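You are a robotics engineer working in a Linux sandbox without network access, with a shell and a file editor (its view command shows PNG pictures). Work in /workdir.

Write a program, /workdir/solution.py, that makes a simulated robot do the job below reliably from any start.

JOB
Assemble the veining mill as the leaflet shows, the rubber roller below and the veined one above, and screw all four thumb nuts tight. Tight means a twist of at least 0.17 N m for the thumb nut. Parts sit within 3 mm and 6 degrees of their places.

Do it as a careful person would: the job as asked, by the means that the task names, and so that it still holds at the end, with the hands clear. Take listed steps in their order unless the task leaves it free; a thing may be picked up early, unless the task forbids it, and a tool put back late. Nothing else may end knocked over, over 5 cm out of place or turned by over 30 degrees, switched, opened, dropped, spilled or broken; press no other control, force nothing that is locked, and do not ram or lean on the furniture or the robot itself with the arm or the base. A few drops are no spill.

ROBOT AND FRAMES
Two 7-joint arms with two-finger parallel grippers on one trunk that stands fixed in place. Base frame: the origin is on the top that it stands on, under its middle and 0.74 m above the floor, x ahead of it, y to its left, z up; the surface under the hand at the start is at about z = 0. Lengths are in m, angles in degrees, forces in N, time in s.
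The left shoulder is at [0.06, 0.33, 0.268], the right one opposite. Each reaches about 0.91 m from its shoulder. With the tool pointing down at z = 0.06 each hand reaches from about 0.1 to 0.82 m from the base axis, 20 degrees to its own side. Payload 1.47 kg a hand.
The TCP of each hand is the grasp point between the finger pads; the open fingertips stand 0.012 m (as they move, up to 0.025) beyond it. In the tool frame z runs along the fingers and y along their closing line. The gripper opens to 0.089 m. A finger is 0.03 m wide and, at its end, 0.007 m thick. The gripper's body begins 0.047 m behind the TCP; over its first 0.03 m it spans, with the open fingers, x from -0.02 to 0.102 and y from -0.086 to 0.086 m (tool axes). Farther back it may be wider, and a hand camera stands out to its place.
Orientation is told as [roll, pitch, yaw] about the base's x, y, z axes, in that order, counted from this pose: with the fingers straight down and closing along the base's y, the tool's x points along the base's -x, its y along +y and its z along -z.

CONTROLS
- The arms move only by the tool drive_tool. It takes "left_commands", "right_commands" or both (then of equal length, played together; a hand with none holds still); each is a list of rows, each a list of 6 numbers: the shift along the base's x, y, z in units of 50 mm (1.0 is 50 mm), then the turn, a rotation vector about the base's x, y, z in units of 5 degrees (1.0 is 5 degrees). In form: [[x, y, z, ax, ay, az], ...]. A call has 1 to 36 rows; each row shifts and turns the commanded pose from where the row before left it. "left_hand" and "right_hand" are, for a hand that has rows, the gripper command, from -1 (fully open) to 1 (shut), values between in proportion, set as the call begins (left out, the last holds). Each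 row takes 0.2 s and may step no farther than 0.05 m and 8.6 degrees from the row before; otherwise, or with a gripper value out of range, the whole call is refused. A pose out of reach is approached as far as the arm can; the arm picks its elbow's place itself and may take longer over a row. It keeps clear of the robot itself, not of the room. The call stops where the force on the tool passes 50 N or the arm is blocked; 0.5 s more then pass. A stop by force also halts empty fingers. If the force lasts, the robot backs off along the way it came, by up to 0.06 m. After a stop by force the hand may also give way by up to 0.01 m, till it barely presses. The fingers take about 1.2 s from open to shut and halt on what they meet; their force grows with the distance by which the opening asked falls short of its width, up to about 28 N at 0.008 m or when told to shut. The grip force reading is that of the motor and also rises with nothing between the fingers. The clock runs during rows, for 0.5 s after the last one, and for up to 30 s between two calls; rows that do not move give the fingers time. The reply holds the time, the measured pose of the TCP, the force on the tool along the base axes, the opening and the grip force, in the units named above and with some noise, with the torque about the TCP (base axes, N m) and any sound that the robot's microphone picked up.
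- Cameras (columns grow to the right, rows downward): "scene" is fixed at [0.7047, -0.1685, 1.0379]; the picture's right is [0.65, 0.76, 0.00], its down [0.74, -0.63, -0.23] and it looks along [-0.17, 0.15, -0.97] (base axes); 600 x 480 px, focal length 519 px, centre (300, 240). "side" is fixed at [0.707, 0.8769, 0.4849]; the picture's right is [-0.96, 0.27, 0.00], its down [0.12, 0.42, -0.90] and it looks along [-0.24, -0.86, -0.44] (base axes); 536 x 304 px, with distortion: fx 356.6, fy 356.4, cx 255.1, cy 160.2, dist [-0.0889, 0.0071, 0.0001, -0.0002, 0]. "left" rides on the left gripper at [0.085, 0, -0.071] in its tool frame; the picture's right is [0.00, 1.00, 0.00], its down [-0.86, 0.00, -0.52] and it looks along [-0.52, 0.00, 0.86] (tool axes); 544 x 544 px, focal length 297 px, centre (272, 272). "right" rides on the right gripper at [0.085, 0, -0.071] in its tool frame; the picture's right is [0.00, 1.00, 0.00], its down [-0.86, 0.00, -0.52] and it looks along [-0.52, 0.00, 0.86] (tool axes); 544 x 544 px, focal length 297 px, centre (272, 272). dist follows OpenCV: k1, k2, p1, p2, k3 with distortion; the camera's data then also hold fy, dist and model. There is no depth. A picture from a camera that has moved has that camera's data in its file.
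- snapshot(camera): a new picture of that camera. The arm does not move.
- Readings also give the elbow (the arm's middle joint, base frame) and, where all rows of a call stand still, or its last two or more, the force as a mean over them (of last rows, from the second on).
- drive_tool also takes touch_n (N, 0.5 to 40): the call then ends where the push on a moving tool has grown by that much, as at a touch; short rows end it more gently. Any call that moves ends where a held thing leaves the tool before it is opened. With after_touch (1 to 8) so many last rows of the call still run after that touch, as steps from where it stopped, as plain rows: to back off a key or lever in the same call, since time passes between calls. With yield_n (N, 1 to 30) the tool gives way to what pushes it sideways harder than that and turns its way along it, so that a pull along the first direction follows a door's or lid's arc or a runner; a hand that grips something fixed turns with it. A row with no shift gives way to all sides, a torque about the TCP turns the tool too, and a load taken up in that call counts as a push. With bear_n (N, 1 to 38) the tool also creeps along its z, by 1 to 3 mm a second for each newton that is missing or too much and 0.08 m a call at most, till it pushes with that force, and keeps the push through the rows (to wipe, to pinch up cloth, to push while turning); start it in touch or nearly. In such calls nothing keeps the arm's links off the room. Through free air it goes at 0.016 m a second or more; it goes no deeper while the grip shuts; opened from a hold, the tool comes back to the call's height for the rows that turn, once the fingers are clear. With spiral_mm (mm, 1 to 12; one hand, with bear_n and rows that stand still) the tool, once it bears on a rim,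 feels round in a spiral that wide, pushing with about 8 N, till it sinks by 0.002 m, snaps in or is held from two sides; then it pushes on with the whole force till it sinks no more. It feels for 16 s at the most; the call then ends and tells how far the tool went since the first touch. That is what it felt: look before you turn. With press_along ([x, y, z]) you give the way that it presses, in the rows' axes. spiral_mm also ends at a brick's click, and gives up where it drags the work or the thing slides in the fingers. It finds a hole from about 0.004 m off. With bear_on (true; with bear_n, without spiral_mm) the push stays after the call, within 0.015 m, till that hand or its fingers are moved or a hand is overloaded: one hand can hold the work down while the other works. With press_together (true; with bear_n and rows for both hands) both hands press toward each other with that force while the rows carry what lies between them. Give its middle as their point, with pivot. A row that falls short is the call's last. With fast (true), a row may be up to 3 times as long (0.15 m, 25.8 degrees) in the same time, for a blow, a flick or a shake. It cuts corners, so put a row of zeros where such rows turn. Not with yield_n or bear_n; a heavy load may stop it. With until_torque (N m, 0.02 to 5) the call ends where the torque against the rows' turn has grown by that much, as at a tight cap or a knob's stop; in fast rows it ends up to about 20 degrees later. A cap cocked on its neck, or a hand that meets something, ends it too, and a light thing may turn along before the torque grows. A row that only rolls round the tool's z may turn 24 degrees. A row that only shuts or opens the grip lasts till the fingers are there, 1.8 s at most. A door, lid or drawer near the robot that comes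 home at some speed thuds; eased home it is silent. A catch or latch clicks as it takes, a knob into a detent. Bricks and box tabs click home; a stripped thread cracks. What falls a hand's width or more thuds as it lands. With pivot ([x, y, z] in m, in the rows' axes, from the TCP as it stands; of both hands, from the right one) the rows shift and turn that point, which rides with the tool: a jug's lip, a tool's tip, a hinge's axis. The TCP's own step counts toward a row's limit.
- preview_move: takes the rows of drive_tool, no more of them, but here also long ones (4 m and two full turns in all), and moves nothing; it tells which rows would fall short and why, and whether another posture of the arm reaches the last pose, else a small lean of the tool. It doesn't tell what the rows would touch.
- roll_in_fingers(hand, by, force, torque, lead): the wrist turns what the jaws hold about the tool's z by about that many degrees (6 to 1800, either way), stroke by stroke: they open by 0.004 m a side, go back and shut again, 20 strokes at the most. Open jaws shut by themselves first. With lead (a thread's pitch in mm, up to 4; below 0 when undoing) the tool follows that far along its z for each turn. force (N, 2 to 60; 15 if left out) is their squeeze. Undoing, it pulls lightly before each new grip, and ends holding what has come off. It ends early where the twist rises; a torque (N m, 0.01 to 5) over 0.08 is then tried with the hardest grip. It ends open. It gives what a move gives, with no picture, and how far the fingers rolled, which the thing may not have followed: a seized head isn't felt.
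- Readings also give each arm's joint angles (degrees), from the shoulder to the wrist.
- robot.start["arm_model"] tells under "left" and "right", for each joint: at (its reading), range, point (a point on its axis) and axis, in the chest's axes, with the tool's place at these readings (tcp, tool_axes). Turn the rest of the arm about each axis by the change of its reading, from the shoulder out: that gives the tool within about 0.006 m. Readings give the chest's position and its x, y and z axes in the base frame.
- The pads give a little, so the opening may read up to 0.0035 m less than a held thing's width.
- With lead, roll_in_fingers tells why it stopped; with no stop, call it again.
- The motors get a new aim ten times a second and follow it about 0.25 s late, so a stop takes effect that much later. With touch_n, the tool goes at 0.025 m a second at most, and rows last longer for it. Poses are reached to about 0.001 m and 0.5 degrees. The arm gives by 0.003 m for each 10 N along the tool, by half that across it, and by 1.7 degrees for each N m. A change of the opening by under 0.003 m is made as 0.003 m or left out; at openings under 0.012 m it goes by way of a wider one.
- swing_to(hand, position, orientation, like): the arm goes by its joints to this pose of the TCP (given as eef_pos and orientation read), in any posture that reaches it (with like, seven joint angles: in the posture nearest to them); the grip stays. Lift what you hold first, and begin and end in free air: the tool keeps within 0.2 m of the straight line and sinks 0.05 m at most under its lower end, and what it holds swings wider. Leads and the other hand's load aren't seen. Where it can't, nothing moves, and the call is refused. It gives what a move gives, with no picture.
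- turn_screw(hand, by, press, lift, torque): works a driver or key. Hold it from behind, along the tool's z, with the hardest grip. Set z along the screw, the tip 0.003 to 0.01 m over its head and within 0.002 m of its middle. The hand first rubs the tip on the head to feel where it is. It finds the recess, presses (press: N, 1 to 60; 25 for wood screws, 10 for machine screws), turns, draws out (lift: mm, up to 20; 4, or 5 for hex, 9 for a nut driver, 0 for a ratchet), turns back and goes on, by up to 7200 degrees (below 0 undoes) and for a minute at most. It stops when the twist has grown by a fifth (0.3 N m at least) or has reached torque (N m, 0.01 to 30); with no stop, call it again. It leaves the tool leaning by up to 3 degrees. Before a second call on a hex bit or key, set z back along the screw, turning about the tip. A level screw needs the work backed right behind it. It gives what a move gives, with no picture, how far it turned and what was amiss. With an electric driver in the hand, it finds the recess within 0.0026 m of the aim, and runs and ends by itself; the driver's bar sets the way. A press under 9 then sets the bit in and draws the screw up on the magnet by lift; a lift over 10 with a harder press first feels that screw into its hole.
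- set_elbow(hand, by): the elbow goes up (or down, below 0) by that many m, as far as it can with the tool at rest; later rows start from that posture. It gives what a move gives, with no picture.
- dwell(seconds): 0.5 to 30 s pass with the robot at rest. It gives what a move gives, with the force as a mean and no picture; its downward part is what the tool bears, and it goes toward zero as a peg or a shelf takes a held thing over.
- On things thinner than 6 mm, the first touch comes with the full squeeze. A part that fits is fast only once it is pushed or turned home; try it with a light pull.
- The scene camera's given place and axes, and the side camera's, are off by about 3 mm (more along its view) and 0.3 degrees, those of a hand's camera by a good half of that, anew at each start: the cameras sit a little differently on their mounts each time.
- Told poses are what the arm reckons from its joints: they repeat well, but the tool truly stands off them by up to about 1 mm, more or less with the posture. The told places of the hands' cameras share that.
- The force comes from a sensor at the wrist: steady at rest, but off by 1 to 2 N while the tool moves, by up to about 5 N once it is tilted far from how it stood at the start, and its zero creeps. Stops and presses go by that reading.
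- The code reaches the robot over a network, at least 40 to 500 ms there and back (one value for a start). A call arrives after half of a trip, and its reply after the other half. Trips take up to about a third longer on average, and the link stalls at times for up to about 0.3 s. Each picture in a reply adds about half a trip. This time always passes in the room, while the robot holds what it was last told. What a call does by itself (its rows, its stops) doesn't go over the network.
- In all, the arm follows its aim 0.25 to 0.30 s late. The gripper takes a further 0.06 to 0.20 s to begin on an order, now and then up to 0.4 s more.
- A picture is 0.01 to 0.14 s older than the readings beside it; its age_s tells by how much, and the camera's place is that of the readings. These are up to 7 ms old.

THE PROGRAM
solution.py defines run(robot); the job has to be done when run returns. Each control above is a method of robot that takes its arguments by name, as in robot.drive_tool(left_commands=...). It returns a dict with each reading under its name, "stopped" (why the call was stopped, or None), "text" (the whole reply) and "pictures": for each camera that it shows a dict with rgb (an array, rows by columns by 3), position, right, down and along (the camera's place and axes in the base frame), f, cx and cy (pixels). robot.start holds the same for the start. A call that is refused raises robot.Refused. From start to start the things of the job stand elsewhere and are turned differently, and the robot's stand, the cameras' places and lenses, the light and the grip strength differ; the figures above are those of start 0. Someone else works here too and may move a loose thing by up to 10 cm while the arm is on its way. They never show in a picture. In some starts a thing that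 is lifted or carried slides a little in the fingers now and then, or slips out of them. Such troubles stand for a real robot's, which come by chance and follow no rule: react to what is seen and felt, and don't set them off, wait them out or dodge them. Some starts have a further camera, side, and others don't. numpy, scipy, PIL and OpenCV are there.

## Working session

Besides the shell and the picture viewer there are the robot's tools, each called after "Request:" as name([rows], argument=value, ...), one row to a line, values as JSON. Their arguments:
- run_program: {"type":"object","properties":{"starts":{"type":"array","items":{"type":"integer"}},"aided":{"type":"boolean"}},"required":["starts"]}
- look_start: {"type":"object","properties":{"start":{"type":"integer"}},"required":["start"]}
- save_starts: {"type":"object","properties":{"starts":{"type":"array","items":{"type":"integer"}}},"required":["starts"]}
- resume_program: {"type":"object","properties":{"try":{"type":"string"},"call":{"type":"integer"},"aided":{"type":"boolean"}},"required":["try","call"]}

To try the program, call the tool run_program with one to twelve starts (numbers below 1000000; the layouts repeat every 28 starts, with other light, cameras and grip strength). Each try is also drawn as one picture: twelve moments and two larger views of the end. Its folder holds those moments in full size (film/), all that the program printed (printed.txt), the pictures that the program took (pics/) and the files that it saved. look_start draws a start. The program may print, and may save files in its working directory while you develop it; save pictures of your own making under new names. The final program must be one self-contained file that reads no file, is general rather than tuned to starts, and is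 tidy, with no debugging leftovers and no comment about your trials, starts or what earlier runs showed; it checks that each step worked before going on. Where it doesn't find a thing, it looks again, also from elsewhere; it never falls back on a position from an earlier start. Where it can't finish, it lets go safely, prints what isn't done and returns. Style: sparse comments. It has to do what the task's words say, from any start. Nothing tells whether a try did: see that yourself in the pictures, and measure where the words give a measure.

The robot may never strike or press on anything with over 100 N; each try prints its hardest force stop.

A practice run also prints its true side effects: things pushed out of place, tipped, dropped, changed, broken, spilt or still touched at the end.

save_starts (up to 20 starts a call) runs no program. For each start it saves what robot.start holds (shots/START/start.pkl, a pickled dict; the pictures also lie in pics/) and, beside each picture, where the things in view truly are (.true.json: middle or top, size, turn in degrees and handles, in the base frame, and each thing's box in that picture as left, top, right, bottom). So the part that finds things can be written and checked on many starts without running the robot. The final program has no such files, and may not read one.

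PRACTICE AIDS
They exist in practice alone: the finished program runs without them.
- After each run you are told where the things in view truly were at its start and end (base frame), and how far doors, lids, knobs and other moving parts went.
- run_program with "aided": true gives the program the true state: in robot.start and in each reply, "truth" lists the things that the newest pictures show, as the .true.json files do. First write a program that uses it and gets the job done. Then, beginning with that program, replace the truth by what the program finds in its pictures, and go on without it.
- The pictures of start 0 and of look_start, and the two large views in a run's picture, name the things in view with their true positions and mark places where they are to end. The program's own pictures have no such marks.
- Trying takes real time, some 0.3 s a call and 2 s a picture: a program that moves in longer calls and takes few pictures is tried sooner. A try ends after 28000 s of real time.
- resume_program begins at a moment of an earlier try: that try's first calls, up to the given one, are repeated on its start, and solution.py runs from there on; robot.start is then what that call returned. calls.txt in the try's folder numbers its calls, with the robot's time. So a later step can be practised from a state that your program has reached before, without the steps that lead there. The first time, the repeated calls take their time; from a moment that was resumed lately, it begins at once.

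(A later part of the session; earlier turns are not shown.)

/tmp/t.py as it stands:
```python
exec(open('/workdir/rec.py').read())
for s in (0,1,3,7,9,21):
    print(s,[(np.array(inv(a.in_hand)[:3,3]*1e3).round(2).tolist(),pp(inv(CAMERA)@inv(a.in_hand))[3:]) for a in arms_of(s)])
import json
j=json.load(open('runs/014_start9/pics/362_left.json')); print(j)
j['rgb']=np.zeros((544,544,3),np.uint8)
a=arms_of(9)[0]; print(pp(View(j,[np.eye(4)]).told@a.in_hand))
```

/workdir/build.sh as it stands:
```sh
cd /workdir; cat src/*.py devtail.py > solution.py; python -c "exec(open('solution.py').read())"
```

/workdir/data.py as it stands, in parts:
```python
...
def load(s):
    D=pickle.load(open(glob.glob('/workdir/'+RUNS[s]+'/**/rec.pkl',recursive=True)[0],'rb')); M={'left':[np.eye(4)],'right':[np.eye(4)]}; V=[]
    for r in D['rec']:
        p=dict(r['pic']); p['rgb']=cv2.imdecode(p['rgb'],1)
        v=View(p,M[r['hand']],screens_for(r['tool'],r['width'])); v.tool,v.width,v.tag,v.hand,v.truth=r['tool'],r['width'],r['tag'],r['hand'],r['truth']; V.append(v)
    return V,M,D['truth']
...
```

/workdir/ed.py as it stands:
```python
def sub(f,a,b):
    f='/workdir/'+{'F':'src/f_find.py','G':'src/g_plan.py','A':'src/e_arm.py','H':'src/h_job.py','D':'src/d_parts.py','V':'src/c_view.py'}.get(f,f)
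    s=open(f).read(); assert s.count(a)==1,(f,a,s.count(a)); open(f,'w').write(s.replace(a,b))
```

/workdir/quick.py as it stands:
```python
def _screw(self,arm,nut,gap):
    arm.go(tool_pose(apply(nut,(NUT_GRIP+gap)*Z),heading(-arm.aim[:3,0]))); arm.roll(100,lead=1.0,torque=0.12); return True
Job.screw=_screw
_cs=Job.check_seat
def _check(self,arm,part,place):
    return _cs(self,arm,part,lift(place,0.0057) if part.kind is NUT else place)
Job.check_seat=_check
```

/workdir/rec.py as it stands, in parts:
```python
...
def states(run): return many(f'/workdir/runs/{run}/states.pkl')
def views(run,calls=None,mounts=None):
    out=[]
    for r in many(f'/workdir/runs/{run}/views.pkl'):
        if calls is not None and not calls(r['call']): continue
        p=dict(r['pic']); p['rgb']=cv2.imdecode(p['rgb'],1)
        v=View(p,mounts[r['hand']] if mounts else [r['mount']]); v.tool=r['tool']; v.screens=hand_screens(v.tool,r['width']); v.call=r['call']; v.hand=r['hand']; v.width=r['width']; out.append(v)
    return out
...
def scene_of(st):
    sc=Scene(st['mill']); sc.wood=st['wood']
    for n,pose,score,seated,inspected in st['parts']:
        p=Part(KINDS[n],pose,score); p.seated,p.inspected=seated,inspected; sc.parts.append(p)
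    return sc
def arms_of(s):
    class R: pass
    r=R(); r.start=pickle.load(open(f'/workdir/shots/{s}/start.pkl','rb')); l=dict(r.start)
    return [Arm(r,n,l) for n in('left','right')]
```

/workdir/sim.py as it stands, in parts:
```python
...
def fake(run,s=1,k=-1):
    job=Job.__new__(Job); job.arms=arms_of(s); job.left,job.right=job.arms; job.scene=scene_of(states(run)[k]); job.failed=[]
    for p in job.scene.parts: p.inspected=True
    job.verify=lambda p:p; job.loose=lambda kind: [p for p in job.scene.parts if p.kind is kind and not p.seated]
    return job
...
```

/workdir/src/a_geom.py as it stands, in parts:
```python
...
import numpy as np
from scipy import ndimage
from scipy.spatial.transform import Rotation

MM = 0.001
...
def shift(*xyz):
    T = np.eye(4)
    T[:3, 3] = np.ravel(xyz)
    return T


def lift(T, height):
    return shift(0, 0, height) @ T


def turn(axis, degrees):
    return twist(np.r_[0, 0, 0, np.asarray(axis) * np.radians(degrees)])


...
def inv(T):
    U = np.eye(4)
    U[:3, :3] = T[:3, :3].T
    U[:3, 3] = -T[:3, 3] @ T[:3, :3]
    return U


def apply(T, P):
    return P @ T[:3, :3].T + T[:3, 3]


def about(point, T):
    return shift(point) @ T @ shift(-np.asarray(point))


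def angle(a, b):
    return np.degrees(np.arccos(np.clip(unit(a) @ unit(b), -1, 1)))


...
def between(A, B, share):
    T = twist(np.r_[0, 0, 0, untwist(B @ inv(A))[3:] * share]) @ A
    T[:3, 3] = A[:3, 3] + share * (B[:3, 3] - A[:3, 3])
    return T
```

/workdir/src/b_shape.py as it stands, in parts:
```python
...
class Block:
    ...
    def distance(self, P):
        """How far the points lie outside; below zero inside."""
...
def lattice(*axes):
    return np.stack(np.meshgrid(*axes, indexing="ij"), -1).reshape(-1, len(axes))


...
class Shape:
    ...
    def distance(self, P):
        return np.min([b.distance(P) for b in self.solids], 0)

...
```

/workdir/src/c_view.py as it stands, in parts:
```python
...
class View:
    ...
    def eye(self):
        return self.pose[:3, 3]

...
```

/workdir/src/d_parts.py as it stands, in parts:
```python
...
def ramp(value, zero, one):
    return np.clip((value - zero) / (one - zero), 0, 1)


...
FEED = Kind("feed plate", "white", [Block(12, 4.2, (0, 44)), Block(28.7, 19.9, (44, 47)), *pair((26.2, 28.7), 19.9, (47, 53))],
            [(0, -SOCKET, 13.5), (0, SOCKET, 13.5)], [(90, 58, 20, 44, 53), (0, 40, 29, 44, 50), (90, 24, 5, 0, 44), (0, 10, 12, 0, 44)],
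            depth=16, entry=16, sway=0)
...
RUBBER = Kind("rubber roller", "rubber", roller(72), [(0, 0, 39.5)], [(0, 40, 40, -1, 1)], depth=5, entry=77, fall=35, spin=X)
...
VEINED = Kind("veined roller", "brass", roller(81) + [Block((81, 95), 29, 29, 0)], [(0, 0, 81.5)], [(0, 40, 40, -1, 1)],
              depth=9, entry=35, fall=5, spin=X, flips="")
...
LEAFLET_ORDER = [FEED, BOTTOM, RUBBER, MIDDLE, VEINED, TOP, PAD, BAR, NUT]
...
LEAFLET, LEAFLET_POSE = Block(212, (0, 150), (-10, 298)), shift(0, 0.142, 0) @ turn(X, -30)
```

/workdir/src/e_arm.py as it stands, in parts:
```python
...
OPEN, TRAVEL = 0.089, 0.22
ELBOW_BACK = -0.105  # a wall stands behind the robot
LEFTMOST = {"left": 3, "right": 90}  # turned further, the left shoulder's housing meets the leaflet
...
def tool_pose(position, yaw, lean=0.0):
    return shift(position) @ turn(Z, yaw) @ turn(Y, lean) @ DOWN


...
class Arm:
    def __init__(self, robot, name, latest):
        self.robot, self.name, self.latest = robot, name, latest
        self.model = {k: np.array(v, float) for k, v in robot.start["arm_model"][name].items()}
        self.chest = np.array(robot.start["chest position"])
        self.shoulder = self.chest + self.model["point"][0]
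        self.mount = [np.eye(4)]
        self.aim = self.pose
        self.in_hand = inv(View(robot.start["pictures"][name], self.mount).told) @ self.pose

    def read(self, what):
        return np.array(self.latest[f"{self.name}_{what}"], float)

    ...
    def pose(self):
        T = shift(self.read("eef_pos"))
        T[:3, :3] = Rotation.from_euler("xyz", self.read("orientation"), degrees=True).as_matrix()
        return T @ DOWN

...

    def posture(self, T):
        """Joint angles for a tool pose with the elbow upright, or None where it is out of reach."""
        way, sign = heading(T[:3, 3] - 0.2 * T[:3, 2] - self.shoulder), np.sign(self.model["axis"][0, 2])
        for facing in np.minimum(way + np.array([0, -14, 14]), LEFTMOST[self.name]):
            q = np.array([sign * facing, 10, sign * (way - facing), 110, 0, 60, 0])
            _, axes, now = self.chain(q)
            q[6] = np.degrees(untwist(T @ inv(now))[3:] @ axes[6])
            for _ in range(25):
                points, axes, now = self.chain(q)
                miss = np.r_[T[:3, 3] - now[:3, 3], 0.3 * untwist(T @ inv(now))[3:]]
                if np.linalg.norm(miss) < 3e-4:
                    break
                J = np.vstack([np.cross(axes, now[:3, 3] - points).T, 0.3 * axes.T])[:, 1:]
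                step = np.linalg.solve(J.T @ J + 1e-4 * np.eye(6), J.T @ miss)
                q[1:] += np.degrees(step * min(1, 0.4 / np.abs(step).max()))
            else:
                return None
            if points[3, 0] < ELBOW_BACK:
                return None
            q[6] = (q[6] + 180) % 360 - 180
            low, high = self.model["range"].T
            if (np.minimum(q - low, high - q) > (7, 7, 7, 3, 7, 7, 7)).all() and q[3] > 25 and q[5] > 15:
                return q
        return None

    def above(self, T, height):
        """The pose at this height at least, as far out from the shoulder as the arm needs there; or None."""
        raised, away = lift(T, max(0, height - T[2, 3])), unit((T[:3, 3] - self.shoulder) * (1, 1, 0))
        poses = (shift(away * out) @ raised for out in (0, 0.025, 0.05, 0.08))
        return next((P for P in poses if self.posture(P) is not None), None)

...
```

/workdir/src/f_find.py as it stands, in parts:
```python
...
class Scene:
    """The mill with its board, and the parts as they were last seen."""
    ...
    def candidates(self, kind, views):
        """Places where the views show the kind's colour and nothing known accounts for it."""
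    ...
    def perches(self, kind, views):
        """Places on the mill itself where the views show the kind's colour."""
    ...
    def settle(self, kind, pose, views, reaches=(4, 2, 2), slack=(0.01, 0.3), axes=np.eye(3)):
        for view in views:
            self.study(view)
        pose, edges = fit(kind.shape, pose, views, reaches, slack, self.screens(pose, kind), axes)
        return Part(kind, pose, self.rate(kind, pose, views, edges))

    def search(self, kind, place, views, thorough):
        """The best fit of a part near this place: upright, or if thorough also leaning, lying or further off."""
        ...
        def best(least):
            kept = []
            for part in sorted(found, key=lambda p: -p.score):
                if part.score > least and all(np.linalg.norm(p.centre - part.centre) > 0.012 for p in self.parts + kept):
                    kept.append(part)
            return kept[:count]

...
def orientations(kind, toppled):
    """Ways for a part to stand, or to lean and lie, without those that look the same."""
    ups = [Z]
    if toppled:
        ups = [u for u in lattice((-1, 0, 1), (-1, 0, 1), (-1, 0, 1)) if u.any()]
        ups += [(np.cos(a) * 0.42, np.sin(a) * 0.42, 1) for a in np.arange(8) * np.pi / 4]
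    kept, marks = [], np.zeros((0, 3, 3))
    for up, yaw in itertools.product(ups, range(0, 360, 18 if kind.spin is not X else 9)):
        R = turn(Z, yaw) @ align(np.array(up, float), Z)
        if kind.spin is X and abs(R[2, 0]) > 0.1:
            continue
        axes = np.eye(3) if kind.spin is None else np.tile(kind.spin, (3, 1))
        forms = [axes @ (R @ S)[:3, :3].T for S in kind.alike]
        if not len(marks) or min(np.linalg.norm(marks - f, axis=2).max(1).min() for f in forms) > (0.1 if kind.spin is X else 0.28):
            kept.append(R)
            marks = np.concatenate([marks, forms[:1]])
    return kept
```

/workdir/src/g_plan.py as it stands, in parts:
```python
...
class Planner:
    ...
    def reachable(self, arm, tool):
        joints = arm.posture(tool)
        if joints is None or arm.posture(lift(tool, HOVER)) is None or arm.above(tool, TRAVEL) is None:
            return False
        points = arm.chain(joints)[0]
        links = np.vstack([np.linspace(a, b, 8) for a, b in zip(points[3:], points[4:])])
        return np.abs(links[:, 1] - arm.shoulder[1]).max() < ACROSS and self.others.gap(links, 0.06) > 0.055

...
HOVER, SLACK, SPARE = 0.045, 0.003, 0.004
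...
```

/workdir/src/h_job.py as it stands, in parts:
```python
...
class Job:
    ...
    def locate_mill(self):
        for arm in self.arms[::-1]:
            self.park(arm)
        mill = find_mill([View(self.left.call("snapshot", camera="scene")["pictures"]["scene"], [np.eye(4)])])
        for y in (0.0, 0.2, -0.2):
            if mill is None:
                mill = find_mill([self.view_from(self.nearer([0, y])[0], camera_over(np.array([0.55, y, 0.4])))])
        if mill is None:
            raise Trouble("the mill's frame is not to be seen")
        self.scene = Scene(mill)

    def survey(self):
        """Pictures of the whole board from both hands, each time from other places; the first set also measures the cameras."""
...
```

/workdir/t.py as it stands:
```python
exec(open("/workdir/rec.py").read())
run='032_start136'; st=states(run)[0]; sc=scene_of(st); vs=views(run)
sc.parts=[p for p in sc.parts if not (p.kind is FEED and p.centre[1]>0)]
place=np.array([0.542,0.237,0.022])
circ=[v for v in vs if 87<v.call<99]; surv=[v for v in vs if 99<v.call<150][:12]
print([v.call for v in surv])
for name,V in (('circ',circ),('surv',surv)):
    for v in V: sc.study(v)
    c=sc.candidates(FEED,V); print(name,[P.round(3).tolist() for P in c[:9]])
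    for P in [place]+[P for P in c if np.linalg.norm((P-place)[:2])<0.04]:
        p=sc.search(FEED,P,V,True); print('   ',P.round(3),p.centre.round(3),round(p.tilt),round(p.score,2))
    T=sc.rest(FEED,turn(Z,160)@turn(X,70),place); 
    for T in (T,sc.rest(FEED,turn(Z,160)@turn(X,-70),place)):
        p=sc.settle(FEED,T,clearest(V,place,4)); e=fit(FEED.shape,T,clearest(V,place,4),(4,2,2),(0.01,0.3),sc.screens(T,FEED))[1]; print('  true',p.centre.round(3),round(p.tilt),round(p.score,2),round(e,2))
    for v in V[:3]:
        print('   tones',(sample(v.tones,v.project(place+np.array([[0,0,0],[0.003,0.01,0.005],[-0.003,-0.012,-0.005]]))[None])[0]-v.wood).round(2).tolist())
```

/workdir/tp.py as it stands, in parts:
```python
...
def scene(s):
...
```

```bash
cd /workdir && cp -r src bak/src_032 && cat > e1.py <<'E'
from ed import sub
sub('A','''ELBOW_BACK = -0.105  # a wall stands behind the robot''','''ELBOW_BACK = -0.11  # a wall stands behind the robot''')
sub('A','''        self.mount = [np.eye(4)]
        self.aim''','''        self.mount, self.mill = [np.eye(4)], None
        self.aim''')
sub('A','''            if points[3, 0] < ELBOW_BACK:
                return None
''','''            if self.cramped(points, axes):
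                return None
''')
sub('A','''    def posture(self, T):''','''    def cramped(self, points, axes):
        """Whether the elbow would come near the wall, or the upper arm, which bulges to its right, near the leaflet."""
        if points[3, 0] - 0.04 * abs(axes[3, 0]) < ELBOW_BACK:
            return True
        upper = np.linspace(points[1], points[2], 20) - np.multiply.outer([0, 0.04], axes[1] * np.sign(axes[1, 1]))[:, None]
        return self.mill is not None and LEAFLET.distance(apply(inv(self.mill @ LEAFLET_POSE), upper)).min() < 0.065

    def posture(self, T):''')
sub('H','''        self.scene = Scene(mill)
''','''        self.scene = Scene(mill)
        self.left.mill = self.right.mill = mill
''')
sub('G','''        joints = arm.posture(tool)
        if joints is None or arm.posture(lift(tool, HOVER)) is None or arm.above(tool, TRAVEL) is None:
            return False
''','''        joints, hover = arm.posture(tool), lift(tool, HOVER)
        top = None if joints is None or arm.posture(hover) is None else arm.above(tool, TRAVEL)
        if top is None or arm.posture(between(hover, top, 0.6)) is None:
            return False
''')
sub('sim.py','''job.failed=[]
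''','''job.failed=[]
    for a in job.arms: a.mill=job.scene.mill
''')
E
python e1.py && cat > t2.py <<'E'
exec(open("/workdir/rec.py").read())
L,R=arms_of(1)
print(R.model['axis'][:2], R.model['at'])
for dy in (0,-0.05):
  L.mill=R.mill=shift(0.425,0.02+dy,0.009)@turn(Z,90)
  for y in np.arange(0.5,-0.45,-0.04):
    s=''
    for x in np.arange(0.22,0.71,0.02):
        T=tool_pose([x,y,0.03],180)
        k=sum(n*(a.posture(T) is not None and a.above(T,TRAVEL) is not None) for n,a in((1,L),(2,R)))
        s+='.LRB'[k]
    print(f'{y:5.2f}',s)
E
OMP_NUM_THREADS=1 python t2.py; OMP_NUM_THREADS=1 python t.py
```

```text
[[ 0.      0.      1.    ]
 [-0.6029  0.7978  0.    ]] [  37.08  -11.92    1.39  120.48    0.28   71.42 -141.62]
 0.50 .LLLLLLLLLLLLLLLLLLLLLLLL
 0.46 .LLLLLLLLLLLLLLLLLLLLLLLL
 0.42 ..LLLLLLLLLLLLLLLLLLLLLLL
 0.38 ...LLLLLLLLLLLLLLLLLLLLLL
 0.34 RR..LLLLLLLLLLLLLLLLLLLLL
 0.30 RRRRBBBLLLLLLLLLLLLLLLLLL
 0.26 RRRBBBBBBBBLLLLLLLLLLLLLL
 0.22 RRBBBBBBBBBBBBLLLLLLLLLLL
 0.18 RBBBBBBBBBBBBBBBLLLLLLLLL
 0.14 BBBBBBBBBBBBBBBBBBLLLLLLL
 0.10 BBBBBBBBBBBBBBBBBBBBLLLLL
 0.06 BBBBBBBBBBBBBBBBBBBBBLLL.
 0.02 BBBBBBBBBBBBBBBBBBBBBBL..
-0.02 BBBBBBBBBBBBBBBBBBBBBBRR.
-0.06 BBBBBBBBBBBBBBBBBBBBBRRR.
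-0.10 BBBBBBBBBBBBBBBBBBBRRRRRR
-0.14 BBBBBBBBBBBBBBBBBBRRRRRRR
-0.18 LBBBBBBBBBBBBBBBRRRRRRRRR
-0.22 LLBBBBBBBBBBBRRRRRRRRRRRR
-0.26 LLLBBBBBBBBRRRRRRRRRRRRRR
-0.30 LLLLBBBRRRRRRRRRRRRRRRRRR
-0.34 LL..RRRRRRRRRRRRRRRRRRRRR
-0.38 ...RRRRRRRRRRRRRRRRRRRRRR
-0.42 ...RRRRRRRRRRRRRRRRRRRRRR
 0.50 .LLLLLLLLLLLLLLLLLLLLLLLL
 0.46 .LLLLLLLLLLLLLLLLLLLLLLLL
 0.42 ..LLLLLLLLLLLLLLLLLLLLLLL
 0.38 ...LLLLLLLLLLLLLLLLLLLLLL
 0.34 ....LLLLLLLLLLLLLLLLLLLLL
 0.30 RRRRLLLLLLLLLLLLLLLLLLLLL
 0.26 RRRBBBBBBBLLLLLLLLLLLLLLL
 0.22 RRBBBBBBBBBBBLLLLLLLLLLLL
 0.18 RBBBBBBBBBBBBBBLLLLLLLLLL
 0.14 BBBBBBBBBBBBBBBBBLLLLLLLL
 0.10 BBBBBBBBBBBBBBBBBBBLLLLLL
 0.06 BBBBBBBBBBBBBBBBBBBBBLLL.
 0.02 BBBBBBBBBBBBBBBBBBBBBBLL.
-0.02 BBBBBBBBBBBBBBBBBBBBBBRR.
-0.06 BBBBBBBBBBBBBBBBBBBBBRRR.
-0.10 BBBBBBBBBBBBBBBBBBBBRRRRR
-0.14 BBBBBBBBBBBBBBBBBBRRRRRRR
-0.18 LBBBBBBBBBBBBBBBRRRRRRRRR
-0.22 LLBBBBBBBBBBBBRRRRRRRRRRR
-0.26 LLLBBBBBBBBRRRRRRRRRRRRRR
-0.30 LLLLBBBRRRRRRRRRRRRRRRRRR
-0.34 LL..RRRRRRRRRRRRRRRRRRRRR
-0.38 ...RRRRRRRRRRRRRRRRRRRRRR
-0.42 ...RRRRRRRRRRRRRRRRRRRRRR
[103, 107, 111, 115, 119, 123, 128, 132, 136, 140, 144, 148]
circ [[0.553, 0.232, 0.046], [0.67, 0.3, 0.046], [0.59, 0.085, 0.046]]
    [0.542 0.237 0.022] [0.541 0.238 0.022] 70 0.18
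    [0.553 0.232 0.046] [0.544 0.238 0.025] 72 0.07
  true [0.541 0.238 0.022] 70 0.19 0.42
  true [0.542 0.239 0.021] 67 -0.2 0.07
   tones [[-0.20000000298023224, -0.05999999865889549, -0.15000000596046448], [-0.27000001072883606, -0.05000000074505806, -0.15000000596046448], [-0.1899999976158142, -0.05000000074505806, -0.1599999964237213]]
   tones [[-0.20999999344348907, -0.05999999865889549, -0.15000000596046448], [-0.28999999165534973, 0.009999999776482582, -0.019999999552965164], [-0.17000000178813934, -0.05000000074505806, -0.14000000059604645]]
   tones [[-0.20999999344348907, 0.019999999552965164, -0.019999999552965164], [-0.2199999988079071, 0.019999999552965164, -0.019999999552965164], [-0.12999999523162842, -0.029999999329447746, -0.10999999940395355]]
surv [[0.543, 0.225, 0.046], [0.602, -0.29, 0.046], [0.62, 0.005, 0.046], [0.558, 0.435, 0.046], [0.63, 0.142, 0.046], [0.568, 0.012, 0.046], [0.296, 0.425, 0.046], [0.562, -0.078, 0.046]]
    [0.542 0.237 0.022] [0.541 0.238 0.022] 71 0.37
    [0.543 0.225 0.046] [0.54  0.234 0.024] 81 0.09
  true [0.541 0.238 0.022] 71 0.37 0.53
  true [0.541 0.238 0.019] 72 -0.1 0.12
   tones [[0.05999999865889549, -0.0, -0.009999999776482582], [0.05999999865889549, -0.0, -0.009999999776482582], [0.05999999865889549, -0.0, -0.009999999776482582]]
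   tones [[0.1899999976158142, -0.05000000074505806, -0.0], [0.1899999976158142, -0.05999999865889549, -0.009999999776482582], [0.1899999976158142, -0.05000000074505806, 0.0]]
   tones [[0.1899999976158142, -0.019999999552965164, 0.009999999776482582], [0.18000000715255737, -0.009999999776482582, 0.009999999776482582], [0.1899999976158142, -0.019999999552965164, 0.0]]
```

```bash
cd /workdir && cat > t2.py <<'E'
exec(open("/workdir/rec.py").read())
from scipy.spatial import ConvexHull
for k in LEAFLET_ORDER:
    if k.spin is X: continue
    h=ConvexHull(k.shape.hull); eq=h.equations; tri=k.shape.hull[h.simplices]
    area=np.linalg.norm(np.cross(tri[:,1]-tri[:,0],tri[:,2]-tri[:,0]),axis=1)/2
    N={}
    for e,a in zip(eq,area): N[tuple((-e[:3]).round(2)+0)]=N.get(tuple((-e[:3]).round(2)+0),0)+a/h.area
    out={}
    for n,a in N.items(): out.setdefault((round(angle(np.array(n),Z)),round(a,3)),n)
    print(k.name,len(orientations(k,True)),{q:tuple(float(x) for x in n) for q,n in out.items()})
E
OMP_NUM_THREADS=1 python t2.py; python - <<'E'
import re,glob,collections
import json
C=collections.Counter()
for f in glob.glob('/workdir/shots/*/pics/*.true.json'):
    d=json.load(open(f)); d=d['things'] if isinstance(d,dict) else d
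    for t in d: C[(t['name'],round(t.get('tilt',0)/5)*5)]+=1
print(sorted(C.items()))
E
```

```text
feed plate 300 {(70, np.float64(0.184)): (0.0, 0.94, 0.34), (69, np.float64(0.11)): (0.93, 0.0, 0.35), (90, np.float64(0.05)): (0.0, -1.0, 0.0), (0, np.float64(0.02)): (0.0, 0.0, 1.0), (90, np.float64(0.035)): (1.0, 0.0, 0.0), (180, np.float64(0.222)): (0.0, 0.0, -1.0)}
bottom bearing 300 {(90, np.float64(0.129)): (0.0, -1.0, 0.0), (0, np.float64(0.178)): (0.0, 0.0, 1.0), (90, np.float64(0.193)): (-1.0, 0.0, 0.0), (180, np.float64(0.178)): (0.0, 0.0, -1.0)}
middle bearing 190 {(90, np.float64(0.149)): (0.0, -1.0, 0.0), (0, np.float64(0.128)): (0.0, 0.0, 1.0), (90, np.float64(0.223)): (-1.0, 0.0, 0.0), (180, np.float64(0.128)): (0.0, 0.0, -1.0)}
top bearing 300 {(157, np.float64(0.002)): (0.37, -0.12, -0.92), (161, np.float64(0.002)): (0.26, -0.19, -0.95), (162, np.float64(0.002)): (0.1, -0.3, -0.95), (90, np.float64(0.102)): (0.0, -1.0, 0.0), (90, np.float64(0.154)): (1.0, 0.0, 0.0), (0, np.float64(0.23)): (0.0, 0.0, 1.0), (147, np.float64(0.054)): (0.54, 0.0, -0.84), (158, np.float64(0.054)): (0.0, -0.37, -0.93), (180, np.float64(0.006)): (0.0, 0.0, -1.0)}
spring pad 28 {(90, np.float64(0.028)): (0.95, 0.31, 0.0), (0, np.float64(0.217)): (0.0, 0.0, 1.0), (180, np.float64(0.217)): (0.0, 0.0, -1.0)}
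yoke bar 190 {(0, np.float64(0.308)): (0.0, 0.0, 1.0), (90, np.float64(0.038)): (0.0, 1.0, 0.0), (90, np.float64(0.154)): (-1.0, 0.0, 0.0), (180, np.float64(0.308)): (0.0, 0.0, -1.0)}
thumb nut 49 {(90, np.float64(0.023)): (-0.95, -0.31, 0.0), (180, np.float64(0.246)): (0.0, 0.0, -1.0), (40, np.float64(0.01)): (0.0, 0.64, 0.77), (0, np.float64(0.085)): (0.0, 0.0, 1.0)}
[(('bottom bearing', 0), 332), (('bottom bearing', 20), 8), (('bottom bearing', 25), 28), (('bottom bearing', 30), 8), (('bottom bearing', 90), 8), (('feed plate', 0), 384), (('middle bearing', 0), 336), (('middle bearing', 20), 48), (('rubber roller', 0), 148), (('rubber roller', 5), 16), (('rubber roller', 25), 12), (('rubber roller', 100), 8), (('rubber roller', 120), 4), (('rubber roller', 155), 4), (('spring pad', 0), 352), (('spring pad', 40), 8), (('spring pad', 90), 24), (('thumb nut', 0), 324), (('thumb nut', 20), 20), (('thumb nut', 45), 12), (('thumb nut', 50), 4), (('thumb nut', 90), 24), (('top bearing', 0), 320), (('top bearing', 20), 40), (('top bearing', 25), 16), (('top bearing', 90), 8), (('veined roller', 0), 56), (('veined roller', 5), 92), (('veined roller', 10), 20), (('veined roller', 15), 8), (('veined roller', 20), 4), (('veined roller', 35), 4), (('veined roller', 45), 8), (('yoke bar', 0), 328), (('yoke bar', 10), 12), (('yoke bar', 15), 20), (('yoke bar', 25), 8), (('yoke bar', 90), 16)]
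```

```bash
cd /workdir && cat > e1.py <<'E'
from ed import sub
sub('src/a_geom.py','''from scipy import ndimage
''','''from scipy import ndimage
from scipy.spatial import ConvexHull
''')
sub('F','''        ups = [u for u in lattice((-1, 0, 1), (-1, 0, 1), (-1, 0, 1)) if u.any()]
''','''        hull = ConvexHull(kind.shape.hull)
        sides = np.diff(hull.points[hull.simplices], axis=1)
        ups = list(-hull.equations[np.linalg.norm(np.cross(sides[:, 0], sides[:, 1]), axis=1) > 0.08 * hull.area, :3].round(3))
        ups += [u for u in lattice((-1, 0, 1), (-1, 0, 1), (-1, 0, 1)) if u.any()]
''')
E
python e1.py; cat > t2.py <<'E'
exec(open("/workdir/rec.py").read())
for k in LEAFLET_ORDER:
    t=time.time(); O=orientations(k,True); print(k.name,len(O),sorted(collections.Counter(round(angle(R[:3,2],Z)) for R in O).items()),round(time.time()-t,1))
E
OMP_NUM_THREADS=1 python t2.py; OMP_NUM_THREADS=1 python t.py | grep -v tones
```

```text
feed plate 340 [(0, 10), (23, 80), (45, 40), (55, 20), (69, 20), (70, 20), (90, 80), (125, 20), (135, 40), (180, 10)] 0.2
bottom bearing 300 [(0, 10), (23, 80), (45, 40), (55, 20), (90, 80), (125, 20), (135, 40), (180, 10)] 0.1
rubber roller 20 [(135, 20)] 0.2
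middle bearing 190 [(0, 10), (23, 80), (55, 10), (90, 40), (125, 10), (135, 40)] 0.2
veined roller 40 [(135, 40)] 0.1
top bearing 320 [(0, 10), (23, 80), (45, 40), (55, 20), (90, 80), (125, 20), (135, 20), (147, 20), (159, 20), (180, 10)] 0.1
spring pad 28 [(23, 7), (90, 10), (125, 10), (180, 1)] 0.1
yoke bar 190 [(0, 10), (23, 80), (55, 10), (90, 40), (125, 10), (135, 40)] 0.2
thumb nut 49 [(0, 1), (23, 7), (55, 10), (90, 20), (125, 10), (180, 1)] 0.1
[103, 107, 111, 115, 119, 123, 128, 132, 136, 140, 144, 148]
circ [[0.553, 0.232, 0.046], [0.67, 0.3, 0.046], [0.59, 0.085, 0.046]]
    [0.542 0.237 0.022] [0.541 0.238 0.022] 70 0.19
    [0.553 0.232 0.046] [0.544 0.238 0.025] 72 0.07
  true [0.541 0.238 0.022] 70 0.19 0.42
  true [0.542 0.239 0.021] 67 -0.2 0.07
surv [[0.543, 0.225, 0.046], [0.602, -0.29, 0.046], [0.62, 0.005, 0.046], [0.558, 0.435, 0.046], [0.63, 0.142, 0.046], [0.568, 0.012, 0.046], [0.296, 0.425, 0.046], [0.562, -0.078, 0.046]]
    [0.542 0.237 0.022] [0.541 0.238 0.022] 71 0.37
    [0.543 0.225 0.046] [0.541 0.238 0.022] 71 0.37
  true [0.541 0.238 0.022] 71 0.37 0.53
  true [0.541 0.238 0.019] 72 -0.1 0.12
```

```bash
cd /workdir && cat > e1.py <<'E'
from ed import sub
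sub('F','''        parts.append(self.settle(kind, best.pose @ about(body.mid, turn(Y, 180)), views))
''','''        changes = [about(body.mid, turn(Y, 180))] + [shift(0.0035 * way) for way in (X, Y, Z, -X, -Y, -Z) if thorough]
        parts += [self.settle(kind, best.pose @ change, views) for change in changes]
''')
sub('F','''        return edges - 0.4 * ramp(share, 0.75, 0.1)''','''        mirrors_the_wood = kind is FEED and pose[2, 2] < 0.8
        return edges - (0.1 if mirrors_the_wood else 0.4) * ramp(share, 0.75, 0.1)''')
E
python e1.py; OMP_NUM_THREADS=1 python t.py | grep -v tones
cat > t2.py <<'E'
exec(open("/workdir/rec.py").read())
for run in sys.argv[1:]:
    st=states(run)[0]; sc=scene_of(st); M={h:[st['arms'][h][0]] for h in('left','right')}
    V=views(run,lambda c:c<=st['calls'],M)
    sc.parts=[p for p in sc.parts if p.kind in (VEINED,RUBBER,FEED)]
    out=[]
    for P in sc.candidates(FEED,V)[:6]+sc.perches(FEED,V)[:2]:
        p=sc.search(FEED,P,V,True); out.append((round(float(p.score),2),round(p.tilt)))
    print(run,out,flush=True)
E
export OMP_NUM_THREADS=1; python t2.py 021_start57 021_start59 021_start61 032_start114 > o1.txt & python t2.py 021_start58 021_start60 021_start63 032_start122 > o2.txt; wait; cat o1.txt o2.txt
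```

```text
[103, 107, 111, 115, 119, 123, 128, 132, 136, 140, 144, 148]
circ [[0.553, 0.232, 0.046], [0.67, 0.3, 0.046], [0.59, 0.085, 0.046]]
    [0.542 0.237 0.022] [0.541 0.238 0.022] 70 0.36
    [0.553 0.232 0.046] [0.541 0.238 0.022] 70 0.36
  true [0.541 0.238 0.022] 70 0.36 0.42
  true [0.542 0.239 0.021] 67 0.0 0.07
surv [[0.543, 0.225, 0.046], [0.602, -0.29, 0.046], [0.62, 0.005, 0.046], [0.558, 0.435, 0.046], [0.63, 0.142, 0.046], [0.568, 0.012, 0.046], [0.296, 0.425, 0.046], [0.562, -0.078, 0.046]]
    [0.542 0.237 0.022] [0.541 0.238 0.022] 71 0.49
    [0.543 0.225 0.046] [0.541 0.238 0.022] 71 0.49
  true [0.541 0.238 0.022] 71 0.49 0.53
  true [0.541 0.238 0.019] 72 0.06 0.12
021_start57 [(0.17, 122), (0.09, 171), (0.17, 89), (0.07, 50), (0.08, 5), (0.07, 56)]
021_start59 [(0.1, 83), (0.04, 88), (0.09, 84), (0.09, 88), (0.06, 40), (0.03, 4), (0.05, 87)]
021_start61 [(0.1, 70), (0.1, 177), (0.08, 70), (0.07, 89), (0.03, 177), (0.04, 76), (0.18, 174)]
032_start114 [(0.09, 91), (0.08, 131), (0.19, 85), (0.03, 179), (0.09, 86), (0.08, 120)]
021_start58 [(0.04, 57), (0.07, 86), (0.14, 73), (-0.04, 173), (0.11, 1), (0.06, 20)]
021_start60 [(0.08, 139), (0.03, 166), (0.14, 94), (0.09, 41), (0.05, 78), (0.09, 74)]
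021_start63 [(0.06, 91), (0.15, 168), (0.06, 61), (0.15, 154), (0.07, 86), (0.07, 50)]
032_start122 [(0.05, 89), (0.15, 81), (0.11, 162), (0.05, 88), (0.07, 73), (0.11, 91)]
```

```bash
cd /workdir && sh build.sh && cat quick.py >> solution.py && (OMP_NUM_THREADS=1 nohup python ev.py 021_start57 021_start58 021_start59 021_start60 021_start61 021_start63 021_start66 021_start67 021_start68 021_start70 021_start71 021_start72 > o1.txt 2>&1 &) ; sleep 1; echo ok
```

```text
ok
```

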